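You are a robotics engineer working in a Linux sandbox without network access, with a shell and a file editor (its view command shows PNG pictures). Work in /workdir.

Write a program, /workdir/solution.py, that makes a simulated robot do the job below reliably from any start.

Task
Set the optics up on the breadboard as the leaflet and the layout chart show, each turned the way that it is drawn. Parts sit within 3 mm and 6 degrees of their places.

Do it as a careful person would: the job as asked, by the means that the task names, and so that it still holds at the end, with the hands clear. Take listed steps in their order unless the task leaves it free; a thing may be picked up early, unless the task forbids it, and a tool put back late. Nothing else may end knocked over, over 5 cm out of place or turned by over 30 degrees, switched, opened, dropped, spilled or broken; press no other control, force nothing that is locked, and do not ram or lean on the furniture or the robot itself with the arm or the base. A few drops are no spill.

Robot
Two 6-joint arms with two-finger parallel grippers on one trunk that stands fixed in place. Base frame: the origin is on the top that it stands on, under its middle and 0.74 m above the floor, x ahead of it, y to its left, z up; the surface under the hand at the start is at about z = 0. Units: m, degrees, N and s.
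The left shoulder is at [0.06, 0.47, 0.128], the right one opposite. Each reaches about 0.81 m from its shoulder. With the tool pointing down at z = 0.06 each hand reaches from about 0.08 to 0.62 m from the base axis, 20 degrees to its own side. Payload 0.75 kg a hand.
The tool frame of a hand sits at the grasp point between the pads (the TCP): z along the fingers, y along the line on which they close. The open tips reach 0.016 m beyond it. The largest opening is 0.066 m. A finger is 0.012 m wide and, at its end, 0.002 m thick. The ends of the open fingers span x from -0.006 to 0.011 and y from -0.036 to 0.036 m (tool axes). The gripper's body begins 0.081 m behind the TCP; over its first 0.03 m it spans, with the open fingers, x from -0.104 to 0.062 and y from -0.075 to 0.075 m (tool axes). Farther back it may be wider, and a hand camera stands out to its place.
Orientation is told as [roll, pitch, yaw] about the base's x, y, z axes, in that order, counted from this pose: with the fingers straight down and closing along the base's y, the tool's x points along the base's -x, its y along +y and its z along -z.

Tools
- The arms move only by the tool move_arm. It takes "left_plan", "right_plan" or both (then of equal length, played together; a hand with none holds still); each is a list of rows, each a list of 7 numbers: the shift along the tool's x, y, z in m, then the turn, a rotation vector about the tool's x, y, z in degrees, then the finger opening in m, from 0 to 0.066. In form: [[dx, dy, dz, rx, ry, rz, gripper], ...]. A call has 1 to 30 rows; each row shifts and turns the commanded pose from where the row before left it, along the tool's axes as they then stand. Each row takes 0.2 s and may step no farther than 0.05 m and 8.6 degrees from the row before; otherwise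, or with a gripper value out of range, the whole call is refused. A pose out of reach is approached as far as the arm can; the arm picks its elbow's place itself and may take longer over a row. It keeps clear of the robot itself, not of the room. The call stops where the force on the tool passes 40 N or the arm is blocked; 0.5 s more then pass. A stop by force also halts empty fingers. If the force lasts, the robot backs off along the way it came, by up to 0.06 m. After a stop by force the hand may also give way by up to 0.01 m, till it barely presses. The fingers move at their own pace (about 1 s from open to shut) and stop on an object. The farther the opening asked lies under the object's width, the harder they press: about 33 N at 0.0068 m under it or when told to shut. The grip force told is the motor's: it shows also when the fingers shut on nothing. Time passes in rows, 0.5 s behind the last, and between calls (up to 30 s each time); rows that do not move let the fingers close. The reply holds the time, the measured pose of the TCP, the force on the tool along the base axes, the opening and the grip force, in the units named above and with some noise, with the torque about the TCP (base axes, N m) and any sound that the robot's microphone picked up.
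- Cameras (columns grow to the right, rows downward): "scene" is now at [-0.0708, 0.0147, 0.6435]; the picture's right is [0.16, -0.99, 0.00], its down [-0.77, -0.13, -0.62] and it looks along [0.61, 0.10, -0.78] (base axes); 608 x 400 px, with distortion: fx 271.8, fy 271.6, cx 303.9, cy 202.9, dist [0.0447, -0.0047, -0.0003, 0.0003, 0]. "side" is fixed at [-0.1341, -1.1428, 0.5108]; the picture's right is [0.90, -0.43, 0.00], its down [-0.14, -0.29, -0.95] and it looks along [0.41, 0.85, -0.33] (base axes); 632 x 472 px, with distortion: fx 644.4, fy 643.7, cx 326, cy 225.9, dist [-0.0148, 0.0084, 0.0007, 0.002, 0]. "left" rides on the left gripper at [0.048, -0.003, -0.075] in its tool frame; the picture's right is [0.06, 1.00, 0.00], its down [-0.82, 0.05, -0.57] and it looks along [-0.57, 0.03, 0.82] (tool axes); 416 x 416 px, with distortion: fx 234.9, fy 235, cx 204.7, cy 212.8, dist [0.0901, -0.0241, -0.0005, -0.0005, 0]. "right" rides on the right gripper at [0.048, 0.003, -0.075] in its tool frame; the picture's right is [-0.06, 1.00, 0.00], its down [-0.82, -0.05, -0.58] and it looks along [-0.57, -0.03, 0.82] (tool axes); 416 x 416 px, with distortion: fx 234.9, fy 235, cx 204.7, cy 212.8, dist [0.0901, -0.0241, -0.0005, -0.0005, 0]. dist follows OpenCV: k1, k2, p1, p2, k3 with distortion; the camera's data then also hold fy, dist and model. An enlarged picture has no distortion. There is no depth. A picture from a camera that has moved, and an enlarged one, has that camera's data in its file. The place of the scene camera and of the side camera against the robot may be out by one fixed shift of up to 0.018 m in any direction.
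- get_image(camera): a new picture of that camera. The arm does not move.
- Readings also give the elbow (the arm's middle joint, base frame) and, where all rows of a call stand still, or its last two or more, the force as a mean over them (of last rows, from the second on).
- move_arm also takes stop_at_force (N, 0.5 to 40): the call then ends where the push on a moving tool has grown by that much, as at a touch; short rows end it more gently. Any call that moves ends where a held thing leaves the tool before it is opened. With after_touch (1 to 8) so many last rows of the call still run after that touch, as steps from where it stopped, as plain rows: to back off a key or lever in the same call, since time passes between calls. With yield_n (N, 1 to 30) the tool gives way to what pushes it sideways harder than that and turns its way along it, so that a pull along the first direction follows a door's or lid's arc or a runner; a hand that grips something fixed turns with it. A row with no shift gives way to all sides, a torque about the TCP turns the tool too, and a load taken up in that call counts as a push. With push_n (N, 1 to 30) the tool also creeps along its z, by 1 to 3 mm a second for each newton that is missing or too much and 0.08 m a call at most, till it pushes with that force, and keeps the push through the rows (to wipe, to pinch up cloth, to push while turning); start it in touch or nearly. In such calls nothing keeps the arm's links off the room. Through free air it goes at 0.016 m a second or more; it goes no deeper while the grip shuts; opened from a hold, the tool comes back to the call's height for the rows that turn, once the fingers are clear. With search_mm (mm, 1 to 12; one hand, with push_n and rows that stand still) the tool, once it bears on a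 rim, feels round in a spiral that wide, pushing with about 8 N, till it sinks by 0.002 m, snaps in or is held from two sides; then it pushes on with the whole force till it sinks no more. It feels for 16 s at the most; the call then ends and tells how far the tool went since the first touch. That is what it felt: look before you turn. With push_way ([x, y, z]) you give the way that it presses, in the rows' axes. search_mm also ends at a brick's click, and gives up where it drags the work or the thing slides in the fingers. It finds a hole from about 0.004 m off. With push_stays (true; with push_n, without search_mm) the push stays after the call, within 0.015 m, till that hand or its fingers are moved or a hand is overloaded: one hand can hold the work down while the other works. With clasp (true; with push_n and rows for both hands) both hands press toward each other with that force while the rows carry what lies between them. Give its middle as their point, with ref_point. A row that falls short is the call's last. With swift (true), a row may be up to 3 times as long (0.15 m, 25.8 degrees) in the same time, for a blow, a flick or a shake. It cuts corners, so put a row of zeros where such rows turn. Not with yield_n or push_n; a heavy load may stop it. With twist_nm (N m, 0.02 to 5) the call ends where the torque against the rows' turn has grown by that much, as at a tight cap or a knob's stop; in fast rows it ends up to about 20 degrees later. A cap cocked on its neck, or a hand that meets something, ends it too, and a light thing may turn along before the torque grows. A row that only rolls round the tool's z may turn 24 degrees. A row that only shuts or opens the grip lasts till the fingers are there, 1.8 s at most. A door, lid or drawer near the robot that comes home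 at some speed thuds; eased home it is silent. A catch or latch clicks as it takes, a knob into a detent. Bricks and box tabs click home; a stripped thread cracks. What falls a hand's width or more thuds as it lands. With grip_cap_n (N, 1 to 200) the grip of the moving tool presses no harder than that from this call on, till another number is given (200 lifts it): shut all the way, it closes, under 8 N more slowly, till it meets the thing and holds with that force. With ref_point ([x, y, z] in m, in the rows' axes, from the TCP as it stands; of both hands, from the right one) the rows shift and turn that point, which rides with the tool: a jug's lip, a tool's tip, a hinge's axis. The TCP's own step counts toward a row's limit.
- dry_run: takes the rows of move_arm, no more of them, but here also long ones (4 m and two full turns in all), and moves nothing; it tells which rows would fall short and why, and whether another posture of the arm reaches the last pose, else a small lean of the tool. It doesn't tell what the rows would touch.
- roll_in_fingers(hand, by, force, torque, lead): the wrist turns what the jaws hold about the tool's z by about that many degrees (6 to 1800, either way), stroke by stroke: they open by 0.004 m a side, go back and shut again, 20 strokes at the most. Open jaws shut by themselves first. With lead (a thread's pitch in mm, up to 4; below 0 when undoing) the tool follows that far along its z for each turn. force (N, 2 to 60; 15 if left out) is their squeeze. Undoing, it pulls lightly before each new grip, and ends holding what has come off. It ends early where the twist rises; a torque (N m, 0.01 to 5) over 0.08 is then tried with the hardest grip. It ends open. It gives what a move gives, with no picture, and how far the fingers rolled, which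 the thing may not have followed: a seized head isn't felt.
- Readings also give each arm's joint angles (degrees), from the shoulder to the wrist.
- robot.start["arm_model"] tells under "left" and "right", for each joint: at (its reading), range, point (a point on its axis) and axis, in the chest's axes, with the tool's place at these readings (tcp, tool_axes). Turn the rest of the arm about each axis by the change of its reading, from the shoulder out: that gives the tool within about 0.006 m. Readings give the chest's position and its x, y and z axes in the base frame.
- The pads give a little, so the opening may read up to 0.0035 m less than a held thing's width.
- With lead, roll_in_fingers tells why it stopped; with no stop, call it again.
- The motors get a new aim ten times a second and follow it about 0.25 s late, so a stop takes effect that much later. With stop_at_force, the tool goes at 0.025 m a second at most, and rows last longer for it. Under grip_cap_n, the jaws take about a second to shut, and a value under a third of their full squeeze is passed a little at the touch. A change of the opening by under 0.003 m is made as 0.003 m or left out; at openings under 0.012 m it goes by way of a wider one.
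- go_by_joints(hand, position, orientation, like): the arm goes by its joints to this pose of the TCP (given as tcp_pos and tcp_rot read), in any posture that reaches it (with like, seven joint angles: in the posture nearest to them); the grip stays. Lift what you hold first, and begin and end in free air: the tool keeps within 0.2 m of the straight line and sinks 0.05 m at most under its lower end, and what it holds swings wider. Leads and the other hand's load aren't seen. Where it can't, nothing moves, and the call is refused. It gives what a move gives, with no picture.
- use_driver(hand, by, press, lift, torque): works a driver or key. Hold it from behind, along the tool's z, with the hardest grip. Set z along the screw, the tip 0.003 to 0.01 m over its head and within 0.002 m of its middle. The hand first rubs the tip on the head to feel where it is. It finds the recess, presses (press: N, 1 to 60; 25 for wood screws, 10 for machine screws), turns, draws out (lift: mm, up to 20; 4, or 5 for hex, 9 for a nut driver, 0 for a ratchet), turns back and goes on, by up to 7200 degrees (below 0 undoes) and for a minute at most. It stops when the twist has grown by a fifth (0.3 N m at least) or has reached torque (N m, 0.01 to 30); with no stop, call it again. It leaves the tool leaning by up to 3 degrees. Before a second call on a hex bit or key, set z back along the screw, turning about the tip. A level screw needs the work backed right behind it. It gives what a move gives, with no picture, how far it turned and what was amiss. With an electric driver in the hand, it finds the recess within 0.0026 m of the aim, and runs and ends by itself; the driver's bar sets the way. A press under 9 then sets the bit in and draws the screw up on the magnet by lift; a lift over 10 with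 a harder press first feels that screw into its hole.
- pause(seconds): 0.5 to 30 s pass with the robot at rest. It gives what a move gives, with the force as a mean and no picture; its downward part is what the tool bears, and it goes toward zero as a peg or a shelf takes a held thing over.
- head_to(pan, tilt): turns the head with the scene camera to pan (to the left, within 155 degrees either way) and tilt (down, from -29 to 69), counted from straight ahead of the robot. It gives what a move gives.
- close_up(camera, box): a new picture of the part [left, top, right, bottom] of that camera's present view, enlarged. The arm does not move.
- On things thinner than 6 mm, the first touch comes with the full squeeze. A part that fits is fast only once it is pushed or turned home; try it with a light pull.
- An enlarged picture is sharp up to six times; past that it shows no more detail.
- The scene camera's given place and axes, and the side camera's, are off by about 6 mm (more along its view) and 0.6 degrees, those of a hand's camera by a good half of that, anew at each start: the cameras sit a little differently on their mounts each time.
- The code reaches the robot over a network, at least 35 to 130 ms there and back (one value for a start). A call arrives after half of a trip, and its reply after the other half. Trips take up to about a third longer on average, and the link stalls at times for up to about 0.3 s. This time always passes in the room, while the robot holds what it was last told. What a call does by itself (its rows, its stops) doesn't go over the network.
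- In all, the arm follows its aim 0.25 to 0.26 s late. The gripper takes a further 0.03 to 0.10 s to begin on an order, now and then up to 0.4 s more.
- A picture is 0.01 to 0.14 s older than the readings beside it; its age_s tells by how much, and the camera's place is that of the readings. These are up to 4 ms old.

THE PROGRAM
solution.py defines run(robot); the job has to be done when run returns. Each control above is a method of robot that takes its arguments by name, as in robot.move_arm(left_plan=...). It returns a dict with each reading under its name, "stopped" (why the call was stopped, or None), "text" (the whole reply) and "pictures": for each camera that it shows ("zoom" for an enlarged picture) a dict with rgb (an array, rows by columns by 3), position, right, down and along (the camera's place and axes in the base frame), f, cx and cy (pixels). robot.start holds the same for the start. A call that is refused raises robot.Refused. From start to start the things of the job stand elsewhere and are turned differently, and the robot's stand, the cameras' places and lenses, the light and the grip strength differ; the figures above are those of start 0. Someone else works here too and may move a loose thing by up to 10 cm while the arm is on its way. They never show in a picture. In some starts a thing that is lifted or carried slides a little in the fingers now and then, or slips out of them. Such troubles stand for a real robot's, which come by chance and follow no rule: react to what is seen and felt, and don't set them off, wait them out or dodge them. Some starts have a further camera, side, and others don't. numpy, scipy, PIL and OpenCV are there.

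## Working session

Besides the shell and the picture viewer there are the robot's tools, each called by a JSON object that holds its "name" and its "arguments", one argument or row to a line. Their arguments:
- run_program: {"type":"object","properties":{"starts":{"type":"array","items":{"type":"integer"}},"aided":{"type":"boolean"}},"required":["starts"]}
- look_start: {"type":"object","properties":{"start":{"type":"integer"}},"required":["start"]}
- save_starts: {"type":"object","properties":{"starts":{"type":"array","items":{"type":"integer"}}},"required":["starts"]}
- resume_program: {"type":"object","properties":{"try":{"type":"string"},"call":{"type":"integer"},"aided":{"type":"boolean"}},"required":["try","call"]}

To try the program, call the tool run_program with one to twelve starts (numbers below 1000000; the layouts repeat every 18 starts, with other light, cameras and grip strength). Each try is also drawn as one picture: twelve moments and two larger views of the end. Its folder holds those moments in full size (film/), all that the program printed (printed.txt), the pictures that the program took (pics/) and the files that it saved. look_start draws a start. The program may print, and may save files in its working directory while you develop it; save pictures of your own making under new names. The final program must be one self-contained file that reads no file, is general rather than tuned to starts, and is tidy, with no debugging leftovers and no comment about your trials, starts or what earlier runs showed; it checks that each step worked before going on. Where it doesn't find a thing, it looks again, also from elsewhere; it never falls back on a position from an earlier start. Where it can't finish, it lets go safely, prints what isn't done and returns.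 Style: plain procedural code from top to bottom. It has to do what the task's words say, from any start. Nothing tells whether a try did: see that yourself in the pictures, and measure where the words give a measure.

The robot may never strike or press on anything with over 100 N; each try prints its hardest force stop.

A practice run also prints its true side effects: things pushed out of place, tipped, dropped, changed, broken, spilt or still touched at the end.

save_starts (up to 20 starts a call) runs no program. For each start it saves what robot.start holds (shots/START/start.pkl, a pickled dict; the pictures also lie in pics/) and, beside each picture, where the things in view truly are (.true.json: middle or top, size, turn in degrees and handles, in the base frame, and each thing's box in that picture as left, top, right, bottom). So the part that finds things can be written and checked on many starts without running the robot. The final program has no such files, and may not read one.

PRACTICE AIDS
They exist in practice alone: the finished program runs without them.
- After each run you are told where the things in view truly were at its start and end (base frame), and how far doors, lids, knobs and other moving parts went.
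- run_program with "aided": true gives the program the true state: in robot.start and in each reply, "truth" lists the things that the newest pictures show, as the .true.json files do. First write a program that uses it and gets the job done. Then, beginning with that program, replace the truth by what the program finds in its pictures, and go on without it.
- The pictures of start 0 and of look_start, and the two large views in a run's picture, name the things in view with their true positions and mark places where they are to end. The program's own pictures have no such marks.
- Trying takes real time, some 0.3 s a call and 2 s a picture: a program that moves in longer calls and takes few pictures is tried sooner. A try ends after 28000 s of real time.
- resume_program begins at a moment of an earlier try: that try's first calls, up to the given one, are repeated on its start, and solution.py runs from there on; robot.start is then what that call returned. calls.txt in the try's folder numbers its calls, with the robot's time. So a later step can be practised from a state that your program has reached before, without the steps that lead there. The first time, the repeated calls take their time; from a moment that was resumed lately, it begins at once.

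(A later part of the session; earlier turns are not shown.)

```bash
cd /workdir; ls; wc -l src/*.py
```

```text
dev
lab
mont.py
pics
runs
shots
solution.py
src
start0
   106 src/a_geo.py
   145 src/b_shapes.py
   177 src/c_models.py
   333 src/d_arm.py
   216 src/e_vision.py
   191 src/f_calibrate.py
   334 src/g_find.py
   110 src/h_survey.py
   258 src/i_plan.py
   300 src/j_act.py
  2170 total
```

```bash
cd /workdir; cat src/a_geo.py src/b_shapes.py src/c_models.py
```

```text
"""Sets the optics up on the breadboard, step by step as the leaflet shows.

The program carries shape models of the bench and of the parts. It fits them to the camera pictures, plans
collision-free pick-and-place moves among them, and checks every move by sight.

Lengths are in metres, except in the model tables, which are in millimetres. Poses are 4 x 4 matrices in the
frame of the breadboard: the origin is on the table under its middle, x points away from the robot, y to the left.
"""
import re
from collections import Counter
from functools import lru_cache

import cv2
import numpy as np
from scipy import ndimage
from scipy.optimize import least_squares
from scipy.sparse.csgraph import dijkstra
from scipy.spatial import ConvexHull
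from scipy.spatial.transform import Rotation

MM = 0.001


# ---------------------------------------------------------------------------------------------------- poses

def pose(rotation, place=(0, 0, 0)):
    """A pose, or a stack of poses, from rotation matrices and places."""
    T = np.zeros(np.broadcast_shapes(np.shape(rotation)[:-2], np.shape(place)[:-1]) + (4, 4))
    T[..., :3, :3], T[..., :3, 3], T[..., 3, 3] = rotation, place, 1
    return T


def shift(x=0.0, y=0.0, z=0.0):
    return pose(np.eye(3), np.stack(np.broadcast_arrays(x, y, z), -1))


def spin(axis, radians):
    """Rotation matrices about the axis 'x', 'y' or 'z'."""
    k = 'xyz'.index(axis)
    i, j = (k + 1) % 3, (k + 2) % 3
    R = np.zeros(np.shape(radians) + (3, 3))
    R[..., k, k] = 1
    R[..., i, i] = R[..., j, j] = np.cos(radians)
    R[..., j, i], R[..., i, j] = np.sin(radians), -np.sin(radians)
    return R


def turn(axis, degrees):
    return pose(spin(axis, np.radians(degrees)))


def inverse(T):
    R = np.swapaxes(T[..., :3, :3], -1, -2)
    return pose(R, -(R @ T[..., :3, 3:])[..., 0])


def carry(T, points):
    """The points (a table, or a single one) as the pose or poses carry them."""
    place = T[..., :3, 3] if np.ndim(points) == 1 else T[..., None, :3, 3]
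    return points @ np.swapaxes(T[..., :3, :3], -1, -2) + place


def nudge(step):
    """The pose that belongs to a shift and a rotation vector."""
    return pose(Rotation.from_rotvec(step[..., 3:]).as_matrix(), step[..., :3])


def gap(A, B):
    """The shift and the rotation vector that lead from A to B, in the axes of A."""
    D = inverse(A) @ B
    return np.concatenate([D[..., :3, 3], Rotation.from_matrix(D[..., :3, :3]).as_rotvec()], -1)


def length(vectors):
    return np.linalg.norm(vectors, axis=-1)


def unit(vectors):
    return vectors / (length(vectors)[..., None] + 1e-12)


def lattice(*axes):
    """All combinations of the given values, one in each row."""
    return np.stack(np.meshgrid(*axes, indexing='ij'), -1).reshape(-1, len(axes))


def spread(reach, step):
    """Values from -reach to reach, zero among them."""
    count = round(reach / step)
    return np.arange(-count, count + 1) * step


def directions(count):
    """Unit vectors spread evenly over the sphere."""
    k = np.arange(count) + 0.5
    z, around = 1 - 2 * k / count, k * np.pi * (3 - 5 ** 0.5)
    return np.c_[np.sqrt(1 - z * z) * np.cos(around), np.sqrt(1 - z * z) * np.sin(around), z]


def heading(way):
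    """Poses whose z axis points along the given directions."""
    return pose(spin('z', np.arctan2(way[..., 1], way[..., 0])) @ spin('y', np.arccos(unit(way)[..., 2])))


def stack(poses):
    return poses.reshape(-1, 4, 4)
from a_geo import *


# --------------------------------------------------------------------------------------------------- shapes
# A model is made of pieces: convex solids, and flat marks that are painted on them.

FAR = 0.06


def solid(corners, paint):
    return dict(points=np.array(corners, float) * MM, paint=paint, facing=None)


def box(centre, size, paint, chamfer=0.0):
    signs = lattice((-1, 1), (-1, 1), (-1, 1))
    corners = np.concatenate([signs * (np.array(size) / 2 - chamfer * (1 - row)) for row in np.eye(3)])
    return solid(np.unique(corners, axis=0) + centre, paint)


def circle(axis, centre, diameter, sides):
    angles = (np.arange(sides) + 0.5) * 2 * np.pi / sides
    radius = diameter / 2 * (1 + (np.pi / sides) ** 2 / 3)
    rim = np.c_[np.zeros(sides), radius * np.cos(angles), radius * np.sin(angles)]
    return np.roll(rim, 'xyz'.index(axis), axis=1) + centre


def rod(axis, centre, diameter, span, paint, sides=20):
    along = np.eye(3)['xyz'.index(axis)] * span / 2
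    rim = circle(axis, centre, diameter, sides)
    return solid(np.r_[rim - along, rim + along], paint)


def mark(outline, facing, paint):
    return dict(points=np.array(outline, float) * MM, paint=paint, facing=np.array(facing, float))


def spot(axis, side, centre, diameter, paint, sides=16):
    return mark(circle(axis, centre, diameter, sides), side * np.eye(3)['xyz'.index(axis)], paint)


def patch(x, y, z, dx, dy, paint):
    corners = [[x + a * dx / 2, y + b * dy / 2, z] for a, b in ((-1, -1), (1, -1), (1, 1), (-1, 1))]
    return mark(corners, (0, 0, 1), paint)


def edges_of(pieces, spacing):
    """Points along all edges, each with the edge's direction and the normals of the faces beside it."""
    lines = []
    for piece in pieces:
        points, facing = piece['points'], piece['facing']
        if facing is not None:
            lines += [np.r_[a, b, facing, facing] for a, b in zip(points, np.roll(points, -1, 0))]
            continue
        hull = ConvexHull(points)
        normal = hull.equations[:, :3]
        for i, (corners, beside) in enumerate(zip(hull.simplices, hull.neighbors)):
            for c, j in enumerate(beside):
                if j > i and normal[i] @ normal[j] < 0.9999:
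                    lines.append(np.r_[points[np.delete(corners, c)].ravel(), normal[i], normal[j]])
    start, end, left, right = np.split(np.array(lines), 4, axis=1)
    count = np.maximum(1, np.round(length(end - start) / spacing)).astype(int)
    k = np.repeat(np.arange(len(count)), count)
    along = np.concatenate([(np.arange(n) + 0.5) / n for n in count])
    bend = (left * right).sum(1)[k]
    painted = bend > 0.99999
    return dict(at=start[k] + along[:, None] * (end - start)[k], way=unit(end - start)[k], left=left[k],
                right=right[k], sharp=painted | (bend < 0.75), lift=left[k] * painted[:, None] * 0.0015,
                weight=(length(end - start) / count / MM)[k])


def skin_of(pieces, spacing):
    """Points scattered over all faces, each with its normal, its paint and the area that it stands for."""
    random = np.random.default_rng(0)
    at, normal, paint = np.zeros((0, 3)), np.zeros((0, 3)), np.zeros(0, str)
    for piece in pieces:
        points = piece['points']
        if piece['facing'] is None:
            hull = ConvexHull(points)
            triangles, facing = points[hull.simplices], hull.equations[:, :3]
        else:
            triangles = np.stack([points, np.roll(points, 1, 0), 0 * points + points.mean(0)], 1)
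            facing = np.tile(piece['facing'], (len(points), 1))
        area = np.cumsum(length(np.cross(triangles[:, 1] - triangles[:, 0], triangles[:, 2] - triangles[:, 0]))) / 2
        k = np.searchsorted(area, np.arange(spacing ** 2 / 2, area[-1], spacing ** 2))
        new = np.einsum('ij,ijk->ik', random.dirichlet(np.ones(3), len(k)), triangles[k])
        keep = np.ones(len(at), bool)
        if piece['facing'] is not None:
            outline = ConvexHull(np.r_[points - 0.002 * piece['facing'], points + 0.002 * piece['facing']])
            keep = (at @ outline.equations[:, :3].T + outline.equations[:, 3]).max(1) > 0
        at, normal = np.r_[at[keep], new], np.r_[normal[keep], facing[k]]
        paint = np.r_[paint[keep], [piece['paint']] * len(k)]
    return dict(at=at, normal=normal, paint=paint, weight=(spacing / MM) ** 2)


def distance_grid(solids, faces, step):
    """Signed distances to the solids on a grid that reaches FAR beyond them."""
    corners = np.concatenate(solids)
    origin = corners.min(0) - FAR
    grid = np.full(np.ceil((corners.max(0) + FAR - origin) / step).astype(int) + 1, FAR, 'f4')
    for points, planes in zip(solids, faces):
        first = ((points.min(0) - origin) / step).astype(int) - 4
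        last = ((points.max(0) - origin) / step).astype(int) + 6
        x, y, z = np.ix_(*[origin[i] + step * np.arange(first[i], last[i]) for i in range(3)])
        block = grid[tuple(map(slice, first, last))]
        away = np.full(block.shape, -FAR)
        for a, b, c, d in planes:
            np.maximum(away, a * x + b * y + (c * z + d), out=away)
        np.minimum(block, away, out=block)
    rough = ndimage.distance_transform_edt(grid > step / 2) * step
    return dict(grid=np.where(rough > 2.5 * step, rough, grid).clip(None, FAR).astype('f4'), origin=origin, step=step)


def build(pieces, spacing=0.002):
    """Everything that seeing and planning need to know about a shape."""
    solids = [piece['points'] for piece in pieces if piece['facing'] is None]
    faces = [np.unique(ConvexHull(points).equations.round(6) + 0.0, axis=0) for points in solids]
    corners = np.concatenate(solids)
    centre = (corners.min(0) + corners.max(0)) / 2
    middles = np.array([points.mean(0) for points in solids])
    return dict(pieces=pieces, faces=faces, middles=middles, corners=corners, centre=centre,
                radii=np.array([length(points - middle).max() for points, middle in zip(solids, middles)]),
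                radius=length(corners - centre).max(), edges=edges_of(pieces, spacing),
                skin=skin_of(pieces, 1.5 * spacing), **distance_grid(solids, faces, spacing))


def distance(model, points):
    """How far points in the model's frame lie outside it, up to FAR."""
    cells = (points - model['origin']) / model['step']
    within = ((cells > 0) & (cells < np.array(model['grid'].shape) - 1)).all(-1)
    away = np.full(within.shape, FAR)
    away[within] = ndimage.map_coordinates(model['grid'], cells[within].T, order=1, prefilter=False)
    return away


def shadowed(model, points, eye):
    """Which points the model's solids hide from the eye, all in the model's frame."""
    hidden = np.zeros(len(points), bool)
    rays, toward = eye - points, eye - model['middles']
    near = length(toward) ** 2 - (unit(rays) @ toward.T) ** 2 < model['radii'] ** 2
    for i in np.flatnonzero(near.any(0)):
        k, planes = np.flatnonzero(near[:, i] & ~hidden), model['faces'][i]
        slope = rays[k] @ planes[:, :3].T + 1e-12
        t = -(points[k] @ planes[:, :3].T + planes[:, 3] + 1e-4) / slope
        hidden[k] = np.where(slope < 0, t, 0).max(1).clip(0) < np.where(slope > 0, t, 1).min(1).clip(None, 1)
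    return hidden
from b_shapes import *


# -------------------------------------------------------------------------------------- the job and its things

# The leaflet's steps. For each part: its place on the layout chart (mm) and the way that it faces (degrees).
STEPS = [
    [('iris', 100, -40, 90), ('half-wave plate', 100, 30, 90), ('isolator', 100, 100, -90),
     ('fibre collimator', 100, 170, -90)],
    [('lens', 0, -100, 0), ('photodiode', 52, -100, 180), ('mirror', 100, -170, 135), ('mirror', -55, -170, 45)],
    [('quarter-wave plate', -55, 75, 90), ('filter', -55, 125, 90), ('mirror', -55, 175, -90)],
    [('vapour cell', -55, -8, 90), ('beam dump', -112, -100, 0), ('splitter cube', -55, -100, 0)],
    [('shield', -55, -8, 90)],
]
RINGS = {'iris': 'brass', 'half-wave plate': 'blue', 'quarter-wave plate': 'orange', 'lens': 'white'}
POSTED = [*RINGS, 'fibre collimator', 'photodiode', 'mirror', 'beam dump']
TWO_FACED = [*RINGS, 'filter', 'vapour cell', 'splitter cube', 'shield']
TRAY_FLOOR = {'isolator': 69.6, 'filter': 64.8, 'splitter cube': 67.7, 'vapour cell': 68.8, 'shield': 67.8}

BOARD, RACK, HOLDER, COLLAR = 12.7, 7.9, 29.1, 21.8
# Post holders: place, height of the plate under them, and the way that the thumbscrew points.
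HOLDERS = ([(x, y, BOARD, 1, 0) for x, y in
            ((100, 170), (100, 30), (100, -40), (100, -170), (-55, -170), (-55, 75), (-55, 175))]
           + [(x, -100, BOARD, 0, -1) for x in (52, 0, -112)]
           + [(44 * i, y - 35 * (-1) ** i, RACK, 0, (-1) ** i) for y in (-305, 305) for i in range(-2, 3)])
# Trays: place, height of the rim, size.
TRAYS = [(100, 100, 74.6, 31.4, 46.9, 10), (-55, 125, 69.8, 42, 22, 10), (-55, -100, 72.7, 36, 36.2, 10),
         (-55, -8, 72.8, 33.6, 76.1, 5.2)]
LABELS = [(71.2, 170.4, 35.4), (71.2, 100.2, 52.7), (71.2, 30.2, 52.7), (71.2, -39.8, 29.8), (64.3, -178, 41.2),
          (48.1, -61.9, 35.4), (0.3, -64, 29.8), (-26.6, -135.8, 29.8), (-83.7, 175.3, 41.2), (-83.7, 74.2, 52.7),
          (-90.7, -174.1, 41.2), (-102.7, 124.4, 41.2), (-102.7, -4.8, 81.8), (-119.7, -64, 29.8)]
BEAM_LINES = [(100.2, 0, 3, 340), (-54.8, 2.5, 3, 345), (22.5, -170, 155, 3), (-31, -100, 162, 3)]


def bench_pieces():
    """The breadboard and the two racks, with their holders, trays and markings."""
    pieces = [box((0, 0, BOARD / 2), (280, 420, BOARD), 'steel', 0.8), box((-55, -8, 66.1), (42.6, 85, 3), 'black')]
    pieces += [box((0, y, RACK / 2), (240, 120, RACK), 'dark', 0.8) for y in (-305, 305)]
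    for x, y, z, a, b in HOLDERS:
        pieces += [rod('z', (x, y, z + 2), 30, 4, 'steel'), rod('z', (x, y, z + HOLDER / 2), 24.3, HOLDER, 'black'),
                   spot('z', 1, (x, y, z + HOLDER - 0.3), 13.3, 'hollow'),
                   rod('x' if a else 'y', (x + a * 18.9, y + b * 18.9, z + 17.8), 10.6, 5.3, 'black', 8)]
    for x, y, z, dx, dy, dz in TRAYS:
        pieces += [rod('z', (x, y, BOARD + 1.7), 30.4, 3.4, 'steel'),
                   rod('z', (x, y, (BOARD + z - 6) / 2), 24.3, z - 6 - BOARD, 'steel'),
                   box((x, y, z - dz / 2), (dx, dy, dz), 'black'), patch(x, y, z, dx - 3.4, dy - 3.4, 'hollow')]
    pieces += [patch(x, y, BOARD, 12, width, 'white') for x, y, width in LABELS]
    pieces += [patch(x, y, BOARD, dx, dy, 'red') for x, y, dx, dy in BEAM_LINES]
    for x, y in lattice(np.arange(-112.5, 113, 25), np.arange(-187.5, 188, 25)):
        uncovered = all(abs(x - a) > 10 or abs(y - b) > width / 2 + 4 for a, b, width in LABELS)
        if uncovered and all(np.hypot(x - holder[0], y - holder[1]) > 18 for holder in HOLDERS):
            pieces.append(spot('z', 1, (x, y, BOARD), 5.15, 'black', 8))
    return pieces


def both_ends(x, z, diameter, paint):
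    return [spot('x', side, (side * x, 0, z), diameter, paint) for side in (1, -1)]


def head_pieces(kind):
    """What sits on top of a part's post."""
    if kind in RINGS:
        lever = [rod('z', (0, 0, 83.6), 3.7, 11.2, 'steel', 8)] if kind == 'iris' else []
        return [rod('x', (0, 0, 62), 37.1, 11.9, RINGS[kind], 28), box((0, 0, 43.8), (11, 13.5, 4), RINGS[kind]),
                *both_ends(5.95, 62, 24, 'glass'), *lever]
    if kind == 'fibre collimator':
        return [box((0, 0, 62), (12, 34, 32.2), 'green', 2.7), rod('x', (8.85, 0, 62), 17.7, 17.7, 'steel'),
                spot('x', 1, (17.7, 0, 62), 9.7, 'glass'), rod('x', (-7.8, 0, 62), 9, 15.6, 'black', 8)]
    if kind == 'photodiode':
        return [box((-2, 0, 62), (20, 30, 40), 'red', 2), rod('x', (6.5, 0, 62), 20.7, 13, 'steel'),
                spot('x', 1, (13, 0, 62), 11.5, 'black'), rod('z', (-2, 0, 86.3), 7.8, 12.6, 'steel', 12)]
    if kind == 'beam dump':
        fins = [rod('x', (x, 0, 62), 30.8, 1.9, 'black') for x in range(-11, 10, 5)]
        return [*fins, rod('x', (-2.9, 0, 62), 21.6, 25.8, 'black'), rod('x', (13.45, 0, 62), 21.6, 6.9, 'bright'),
                spot('x', 1, (16.9, 0, 62), 11.5, 'black'), box((0, 0, 46), (13.8, 12.1, 8), 'black')]
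    screws = [piece for s in (12, -12) for piece in
              (rod('x', (-21.9, s, 62 + s), 11.4, 6.8, 'black', 8), rod('x', (-16, s, 62 + s), 4, 5, 'brass', 6))]
    return [box((-10.5, 0, 62), (8, 38, 40), 'steel', 1.8), box((-1.5, 0, 62), (7.4, 36, 34.2), 'steel', 1.8),
            box((-4.2, 0, 43.1), (19.6, 16, 3), 'steel'), rod('x', (1.6, 0, 62), 29.7, 3.2, 'black'),
            spot('x', 1, (3.2, 0, 62), 25, 'glass', 20), *screws]


def part_pieces(kind):
    """A part in its own frame: the origin under its foot, z up, x the way that it faces."""
    if kind in POSTED:
        return [rod('z', (0, 0, 21.5), 12.4, 43, 'steel'), rod('z', (0, 0, 25), 20.8, 4.4, 'steel'), *head_pieces(kind)]
    if kind == 'isolator':
        arrow = [(-16.9, -2.8), (1.8, -2.8), (1.8, -8.9), (17, 0), (1.8, 8.9), (1.8, 2.8), (-16.9, 2.8)]
        return [box((0, 0, 13), (40, 26, 26), 'yellow', 1.5), rod('x', (0, 0, 13), 12.1, 46, 'steel', 12),
                mark([(x, y, 26) for x, y in arrow], (0, 0, 1), 'black')]
    if kind == 'splitter cube':
        diagonal = [(14, -11.5, 30), (-11.5, 14, 30), (-14, 11.5, 30), (11.5, -14, 30)]
        return [box((0, 0, 15), (30, 30, 30), 'purple', 1.5), mark(diagonal, (0, 0, 1), 'white'),
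                *both_ends(15, 15, 16.8, 'black'), *[spot('y', s, (0, 15 * s, 15), 16.8, 'black') for s in (1, -1)]]
    if kind == 'vapour cell':
        caps = [box((x, 0, 13.5), (8, 27, 27), 'white') for x in (31, -31)]
        return [rod('x', (0, 0, 13.5), 24.8, 56, 'glass'), *caps, *both_ends(35, 13.5, 17.6, 'black')]
    if kind == 'filter':
        return [box((0, 0, 18), (16, 36, 36), 'brown', 1.5), *both_ends(8, 18, 23.1, 'glass')]
    return [box((0, 0, 16.4), (82.6, 40.4, 32.8), 'grey'), *both_ends(41.3, 14.1, 8.2, 'black'),
            mark(patch(0, 0, 0, 79, 37, 'black')['points'] / MM, (0, 0, -1), 'black')]


def finger_pieces():
    """One finger in the tool's frame, with its tip at y = 0."""
    sections = [(16.5, -1.8, 8.2, 0, 1.4), (-30, -19.3, 17.4, 4.9, 22.4), (-50, -29, 29, 6, 27), (-62, -29, 29, 6, 27)]
    corners = [(x, y, z) for z, x0, x1, y0, y1 in sections for x in (x0, x1) for y in (y0, y1)]
    return [solid(corners, 'black'), box((0, 16.5, -71.5), (40, 23, 19), 'black')]


@lru_cache(None)
def model_of(kind):
    if kind == 'bench':
        return build(bench_pieces(), 0.0025)
    if kind == 'easel':
        corners = [(x, y, z) for x, z in ((0, 0), (160, 265), (193, 0)) for y in (-210, 210)]
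        return build([solid(corners, 'white')], 0.006)
    if kind == 'arm base':
        return build([rod('z', (0, 0, 6), 216, 12, 'black'), rod('z', (0, 0, 90), 128, 180, 'black'),
                      box((-120, 0, 35), (130, 130, 70), 'black')], 0.006)
    if kind == 'mast':
        return build([rod('z', (0, 0, 35), 100, 70, 'black'), rod('z', (-20, 0, 300), 90, 600, 'black')], 0.006)
    if kind == 'left finger':
        return build(finger_pieces())
    if kind == 'right finger':
        return build([dict(piece, points=piece['points'] * (1, -1, 1)) for piece in finger_pieces()])
    return build(part_pieces(kind))


def body(kind, T, **more):
    """A thing at a pose."""
    return dict(kind=kind, model=model_of(kind), T=T, **more)


def middle_of(thing):
    return carry(thing['T'], thing['model']['centre'])


def plate_height(points):
    """The height of the table, the racks or the board under the points."""
    x, y = np.abs(points[..., 0]) / MM, np.abs(points[..., 1]) / MM
    return (BOARD * ((x < 140) & (y < 210)) + RACK * ((x < 120) & (np.abs(y - 305) < 60))) * MM


def seat_pose(kind, x, y, facing):
    """The pose of a part that is seated in the holder or tray at this place."""
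    z = TRAY_FLOOR.get(kind, (BOARD if abs(y) < 210 else RACK) + HOLDER - COLLAR)
    return shift(x * MM, y * MM, z * MM) @ turn('z', facing)


def twins(kind, T):
    """The poses in which the part looks just as it does in this one."""
    return T @ turn('z', np.array([0, 180] if kind in TWO_FACED else [0]))


@lru_cache(None)
def resting_ways(kind):
    """The directions in a part's frame that can point up when it rests on a flat top, upright first."""
    model = model_of(kind)
    solids = [piece['points'] for piece in model['pieces'] if piece['facing'] is None]
    weight_centre = np.average(model['middles'], axis=0, weights=[ConvexHull(points).volume for points in solids])
    flats, others = -ConvexHull(model['corners']).equations[:, :3], directions(2000)
    flat_height, other_height = [((weight_centre - model['corners']) @ ups.T).max(0) for ups in (flats, others)]
    ways = [np.array([0, 0, 1.0])]
    for i in np.argsort(flat_height):
        steady = flat_height[i] <= other_height[others @ flats[i] > 0.98].min()
        if steady and max(flats[i] @ way for way in ways) < 0.97:
            ways.append(flats[i])
    return np.array(ways)


def rested(kind, ways, facings):
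    """Poses of a part with these ways up and these turns, its middle over the origin and its lowest point on z = 0."""
    model = model_of(kind)
    T = stack(turn('z', facings)[None] @ inverse(heading(ways))[:, None]) @ shift(*-model['centre'])
    T[:, 2, 3] -= carry(T, model['corners'])[..., 2].min(1)
    return T
```

```bash
cd /workdir; cat src/d_arm.py
```

```text
from c_models import *


# ----------------------------------------------------------------------------------------------- the arms

HANDS = {'left': 1, 'right': -1}
DOWN = turn('y', 180)
UPPER_ARM, FOREARM, WRIST = np.array([0.05955, 0, 0.3]), 0.3, 0.1997
FINGERTIP = np.array([3.2, 0, 16.5]) * MM
WIDEST = 0.066
LOWEST = np.radians([-165, -95, 24, -160, 17, -163])
HIGHEST = np.radians([165, 63, 160, 160, 117, 163])
# How far each joint gives way per newton metre, and how far friction holds it back.
SAG = np.radians([0, 0.135, 0.16, 0.68, 0.65, 0])
PLAY = np.radians([0.24, 0.52, 0.42, 0.1, 0.08, 0.35])


class Mishap(Exception):
    """A step did not go as planned; the program looks again and plans anew."""


def links(q):
    """The axes of the upper arm, the forearm and the tool, and the places of the elbow and the wrist."""
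    upper = spin('z', q[..., 0]) @ spin('y', q[..., 1])
    fore = upper @ spin('y', q[..., 2]) @ spin('z', q[..., 3])
    elbow = upper @ UPPER_ARM
    return upper, fore, fore @ spin('y', q[..., 4]) @ spin('z', q[..., 5]), elbow, elbow + FOREARM * fore[..., 2]


def forward(q):
    """The pose of the tool against the shoulder."""
    _, _, tool, _, wrist = links(q)
    return pose(tool, wrist + WRIST * tool[..., 2])


def backward(T):
    """The joint angles for a pose of the tool against the shoulder, with the elbow up."""
    wrist = T[..., :3, 3] - WRIST * T[..., :3, 2]
    upper, bend = length(UPPER_ARM), np.arctan2(UPPER_ARM[0], UPPER_ARM[2])
    reach = length(wrist).clip(0.02, upper + FOREARM)
    q0 = np.arctan2(wrist[..., 1], wrist[..., 0])
    q1 = (np.arctan2(length(wrist[..., :2]), wrist[..., 2]) - bend
          - np.arccos(((reach ** 2 + upper ** 2 - FOREARM ** 2) / (2 * reach * upper)).clip(-1, 1)))
    q2 = np.arccos(((reach ** 2 - upper ** 2 - FOREARM ** 2) / (2 * upper * FOREARM)).clip(-1, 1)) + bend
    R = spin('y', -q1 - q2) @ spin('z', -q0) @ T[..., :3, :3]
    return np.stack([q0, q1, q2, np.arctan2(R[..., 1, 2], R[..., 0, 2]), np.arccos(R[..., 2, 2].clip(-1, 1)),
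                     np.arctan2(R[..., 2, 1], -R[..., 2, 0])], -1)


def torques(q):
    """What the arm's own weight puts on each joint."""
    upper, fore, tool, elbow, wrist = links(q)
    at_wrist = np.cross(0.09 * tool[..., 2], [0, 0, -8.8])
    at_elbow = at_wrist + np.cross(wrist - elbow, [0, 0, -12.7])
    at_shoulder = at_elbow + np.cross(elbow, [0, 0, -21.7])
    zero = np.zeros(q.shape[:-1])
    return np.stack([zero, (at_shoulder * upper[..., 1]).sum(-1), (at_elbow * upper[..., 1]).sum(-1),
                     (at_wrist * fore[..., 2]).sum(-1), (at_wrist * fore[..., 1]).sum(-1), zero], -1)


def shoulder(hand):
    return shift(0.06, 0.47 * HANDS[hand], 0.128)


def tool_at(arm, q):
    """Where the tool truly is when the joints read q."""
    return arm['base'] @ forward(q + arm['offset'] + arm['flex'] * torques(q))


def joints_for(arm, T):
    """What the joints must read for the tool to be truly at T."""
    q = backward(inverse(arm['base']) @ T) - arm['offset']
    return q - arm['flex'] * torques(q)


def reachable(q):
    return ((q > LOWEST) & (q < HIGHEST)).all(-1)


def note(rig, reply):
    """Takes over the readings of a reply."""
    for hand, arm in rig['arms'].items():
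        rotation = Rotation.from_euler('xyz', reply[hand + '_tcp_rot'], degrees=True).as_matrix()
        arm['q'] = backward(inverse(shoulder(hand)) @ pose(rotation, reply[hand + '_tcp_pos']) @ DOWN)
        arm['width'] = reply[hand + '_gripper_width']
    return reply


def go_by_joints(rig, arm, q):
    """Goes to q, and makes sure that the robot's commanded pose is the one that the program counts from."""
    T, side = shoulder(arm['hand']) @ forward(q), -HANDS[arm['hand']]
    angles = Rotation.from_matrix((T @ DOWN)[:3, :3]).as_euler('xyz', degrees=True)
    like = np.degrees([side * q[0], q[1], 0, q[2], side * q[3], q[4], side * q[5]])
    note(rig, rig['robot'].go_by_joints(hand=arm['hand'], position=T[:3, 3].tolist(), orientation=angles.tolist(),
                                        like=like.tolist()))
    arm['aim'] = q


def rows_between(arm, postures):
    T = forward(postures)
    return [[*step[:3].tolist(), *np.degrees(step[3:]).tolist(), float(arm['opening'])] for step in gap(T[:-1], T[1:])]


def send(rig, arm, aims, pace=0.04):
    """Leads the commanded joint angles through the aims, in rows of at most `pace` metres."""
    postures = [arm['aim']]
    before = arm['q'], arm['aim']
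    for q in aims:
        count, excess = 1, np.inf
        while excess > 1:
            leg = np.linspace(postures[-1], q, count + 1)
            steps = gap(forward(leg[:-1]), forward(leg[1:]))
            excess = max(length(steps[:, :3]).max() / pace, length(steps[:, 3:]).max() / min(0.145, 8 * pace))
            count = int(np.ceil(count * excess))
        postures += list(leg[1:])
    for first in range(0, len(postures) - 1, 30):
        some = np.array(postures[first:first + 31])
        reply = note(rig, rig['robot'].move_arm(**{arm['hand'] + '_plan': rows_between(arm, some)}))
        stopped = reply['stopped'] or 'commanded pose' in reply['text']
        arm['aim'] = arm['q'] if stopped else some[-1]
        if stopped or 'out of reach' in reply['text']:
            raise Mishap(f"the {arm['hand']} arm {reply['stopped'] or 'fell short'}")
    RAW(arm, before, aims, pace)


def aim_for(q, coming_from):
    """The command that brings the soft joints to rest at q."""
    return q - SAG * torques(q) + PLAY * ((q - coming_from) / np.radians(0.3)).clip(-1, 1)


def follow(rig, arm, path, pace=0.04):
    send(rig, arm, aim_for(np.array(path), np.array([arm['q'], *path[:-1]])), pace)


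def glide(rig, arm, T, pace=0.012):
    """Moves the tool to T in a straight line."""
    start = tool_at(arm, arm['q'])
    way = gap(start, T)
    shares = np.linspace(0, 1, int(length(way[:3]) / 0.02) + 2)[1:]
    follow(rig, arm, joints_for(arm, start @ nudge(shares[:, None] * way)), pace)


def tool_now(arm):
    return tool_at(arm, arm['q'])


def fine_turns(arm, point, target):
    """The turns of the shoulder and of the two wrist joints that take a point of the tool to the target.

    Also tells how far the wrist has to move that point, and how far the point is from the shoulder's axis.
    """
    here = carry(tool_now(arm), point)
    levers = (carry(tool_at(arm, arm['q'] + 1e-4 * np.eye(6)[[1, 3, 4]]), point) - here) * 1e4
    turns = np.linalg.solve(levers @ levers.T + 1e-4 * np.eye(3), levers @ (target - here))
    return turns, length(turns[1:] @ levers[1:]), length(levers[0])


def trim(rig, arm, shoulder_turn, wrist_turns):
    aim = arm['aim'] + np.r_[0, shoulder_turn, 0, wrist_turns, 0]
    send(rig, arm, [aim, aim])


def settle(rig, arm, point, target, sideways, upward):
    """Brings a point of the tool to the target. The shoulder sets the height; the wrist, which sticks least, the rest."""
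    for _ in range(7):
        turns, aside, radius = fine_turns(arm, point, target)
        too_high = abs(turns[0]) * radius > upward
        if aside < sideways and not too_high:
            return
        trim(rig, arm, too_high * turns[0], 0.7 * turns[1:] * (aside > sideways / 2))


def set_fingers(rig, arm, opening):
    arm['opening'] = min(opening, WIDEST)
    send(rig, arm, [arm['aim']])


# ------------------------------------------------------------------------------------------- keeping clear

def hand_balls():
    """Balls that fill the gripper: x, y, z, radius, and the share of the opening by which each moves along y."""
    balls = []
    for z, x0, x1, inner, outer in ((15.5, -2, 8.4, 0, 1.8), (11, -4, 9.3, 0.6, 3.9), (5, -6, 10.5, 1.2, 6.6),
                                    (-2, -9, 12, 2, 9.8), (-10, -12, 13.5, 2.8, 13.4), (-20, -16, 16, 3.5, 18.5),
                                    (-31, -21, 19, 4, 24), (-43, -27, 26, 4, 27), (-56, -31, 31, 4, 29),
                                    (-71, -24, 24, 3, 30)):
        radius = (outer - inner) / 2
        for x in np.linspace(x0 + radius, x1 - radius, 3):
            balls += [(x, side * (inner + radius), z, radius, side / 2) for side in (1, -1)]
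    balls += [(x, y, -91, 15, 0) for x, y in lattice((-21, 0, 21), np.linspace(-64, 64, 7))]
    balls += [(x, y, -122, 24, 0) for x, y in lattice((-91, -72), (-8, 8))]
    balls += [(51, 0, -80, 18, 0), (40, 0, -100, 16, 0), (-48, 0, -108, 20, 0), (0, 0, -130, 38, 0),
              (0, 0, -165, 42, 0), (0, 0, -200, 45, 0)]
    return np.array(balls) * (MM, MM, MM, MM, 1)


BALLS = hand_balls()
# Larger balls that the robot, of its own accord, keeps off its base and its upper arm.
GUARD = np.array([(2, 33, -1, 28), (2, -33, -1, 28), (2, 35, -45, 44), (2, -35, -45, 44), (-2, 64, -82, 30),
                  (-2, -64, -82, 30), (-81, 0, -114, 43), (52, 0, -82, 26)]) * MM


def guard_room(q):
    """Roughly the gap that is left before the robot holds the hand back from its own body."""
    balls, up = carry(forward(q), GUARD[:, :3]), links(q)[0][..., None, :, 2]
    from_base = np.hypot((length(balls[..., :2]) - 0.099).clip(0), (balls[..., 2] + 0.054).clip(0))
    from_arm = length(balls - up * (balls * up).sum(-1, keepdims=True).clip(0)) - 0.033
    return (np.minimum(from_base, from_arm) - GUARD[:, 3]).min(-1)


def robot_agrees(rig, arm, tools):
    """Whether the robot would take the tool to these poses. It is asked only if they are close to its body."""
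    q = joints_for(arm, tools)
    aims = q - SAG * torques(q)
    if guard_room(aims).min() > 0.03:
        return True
    postures = np.r_[np.linspace(arm['aim'], parked(arm), 4), np.linspace(parked(arm), aims[0], 6)[1:-1], aims]
    text = rig['robot'].dry_run(**{arm['hand'] + '_plan': rows_between(arm, postures)})['text']
    short = re.search(r'fall short: row ([\d, ]+)', text)
    return not short or int(short[1].split(',')[-1]) < len(postures) - len(aims)


def hand_points(tools, opening):
    """The middles of the gripper's balls, for each pose of the tool."""
    across = np.multiply.outer(np.broadcast_to(opening, len(tools)), BALLS[:, 4])
    return carry(tools, BALLS[:, :3]) + across[..., None] * tools[:, None, :3, 1]


def clearances(points, radii, things):
    """The least gap that each set of balls leaves to each thing and, in the last column, to the table."""
    room = np.full((len(points), len(things) + 1), FAR)
    room[:, -1] = (points[..., 2] - radii).min(1).clip(None, FAR)
    low, high = points.min(1), points.max(1)
    for i, thing in enumerate(things):
        corners = carry(thing['T'], thing['model']['corners'])
        near = np.flatnonzero(((low < corners.max(0) + FAR) & (high > corners.min(0) - FAR)).all(1))
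        if len(near):
            away = distance(thing['model'], carry(inverse(thing['T']), points[near]))
            room[near, i] = np.where(away < FAR - MM, away - radii, FAR).min(1)
    return room


def outline_of(kind):
    """A few points that cover a part's surface."""
    model = model_of(kind)
    return np.r_[model['skin']['at'][::10], model['edges']['at'][::12]]


def known_parts(rig, but=None):
    return [part for part in rig['parts'] if part is not but and part['T'] is not None]


def surroundings(rig, but=None):
    """All that stands or lies about."""
    return rig['fixtures'] + known_parts(rig, but)


def arm_room(rig, arm, q):
    """For each posture: the least gap that the arm and its load leave, and the height of their lowest point."""
    tools, held = tool_at(arm, q), arm['held']
    _, _, _, elbow, wrist = links(q + arm['offset'])
    forearm = carry(arm['base'], np.stack([wrist + share * (elbow - wrist) for share in (0.2, 0.4, 0.6)], 1))
    points, radii = [hand_points(tools, arm['width']), forearm], [BALLS[:, 3], np.full(3, 0.04)]
    if held:
        points.append(carry(tools @ arm['grip'], outline_of(held['kind'])))
        radii.append(np.zeros(points[-1].shape[1]))
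    points, radii = np.concatenate(points, 1), np.concatenate(radii)
    room = np.minimum(clearances(points, radii, surroundings(rig, held)).min(1), guard_room(q) + 0.006)
    return room, (points[..., 2] - radii).min(1)


def route(rig, arm, goal):
    """Postures that lead to the goal well clear of everything, and high above the parts where that is possible."""
    ends = np.array([arm['q'], goal])
    tools = tool_at(arm, ends)
    inward = unit((arm['base'][:3, 3] - tools[:, :3, 3]) * (1, 1, 0))
    raised = np.concatenate([joints_for(arm, shift(*(pull * inward + (0, 0, rise)).T) @ tools)
                             for pull, rise in lattice((0, 0.03, 0.08, -0.06), (0.03, 0.07, 0.12, 0.2))]
                            + [joints_for(arm, tools @ shift(z=-back)) for back in (0.03, 0.06)])
    random = np.random.default_rng(0)
    between = ends[0] + random.random((30, 1)) * (ends[1] - ends[0]) + random.normal(0, 0.2, (30, 6))
    others = np.r_[raised, between - (0, 0.4, -0.2, 0, 0, 0), [parked(arm)]]
    others = others[reachable(others)]
    nodes = np.r_[ends, others[arm_room(rig, arm, others)[0] > 0.004]]
    room, height = arm_room(rig, arm, nodes)
    place = tool_at(arm, nodes)[:, :3, 3]
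    lowness = (0.135 - np.minimum.outer(height, height)).clip(0)
    cost = (0.1 + np.abs(nodes - nodes[:, None]).max(-1)
            + 300 * lowness * length((place - place[:, None])[..., :2]))
    passed = set()
    while True:
        total, before = dijkstra(cost, indices=0, return_predecessors=True)
        if np.isinf(total[1]):
            raise Mishap(f"the {arm['hand']} arm has no free way")
        path = [1]
        while path[0] != 0:
            path.insert(0, before[path[0]])
        for a, b in set(zip(path, path[1:])) - passed:
            q = np.linspace(nodes[a], nodes[b], int(np.abs(nodes[a] - nodes[b]).max() / 0.025) + 2)
            from_ends = length(tool_at(arm, q)[:, None, :3, 3] - place[:2])
            needed = (room[:2] - 0.0015 + 0.12 * from_ends).min(1).clip(None, 0.018)
            if reachable(q[len(q) // 2]) and (arm_room(rig, arm, q)[0] > needed).all():
                passed.add((a, b))
            else:
                cost[a, b] = cost[b, a] = np.inf
        if set(zip(path, path[1:])) <= passed:
            return nodes[path[1:]]


def travel(rig, arm, goal):
    path = route(rig, arm, goal)
    aims = aim_for(path, np.r_[[arm['q']], path[:-1]])
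    arm['parked'] = False
    send(rig, arm, np.repeat(aims, 2, axis=0)[:-1])


def parked(arm):
    return backward(shift(0.24, 0.04 * HANDS[arm['hand']], 0.17) @ DOWN)


def park(rig, arm):
    """Takes the arm out of the other one's way and out of the scene camera's view."""
    if not arm['parked']:
        travel(rig, arm, parked(arm))
        if arm['opening'] < WIDEST and not arm['held']:
            set_fingers(rig, arm, WIDEST)
        go_by_joints(rig, arm, arm['aim'])
        arm['parked'] = True


def park_both(rig):
    for arm in rig['arms'].values():
        park(rig, arm)
```

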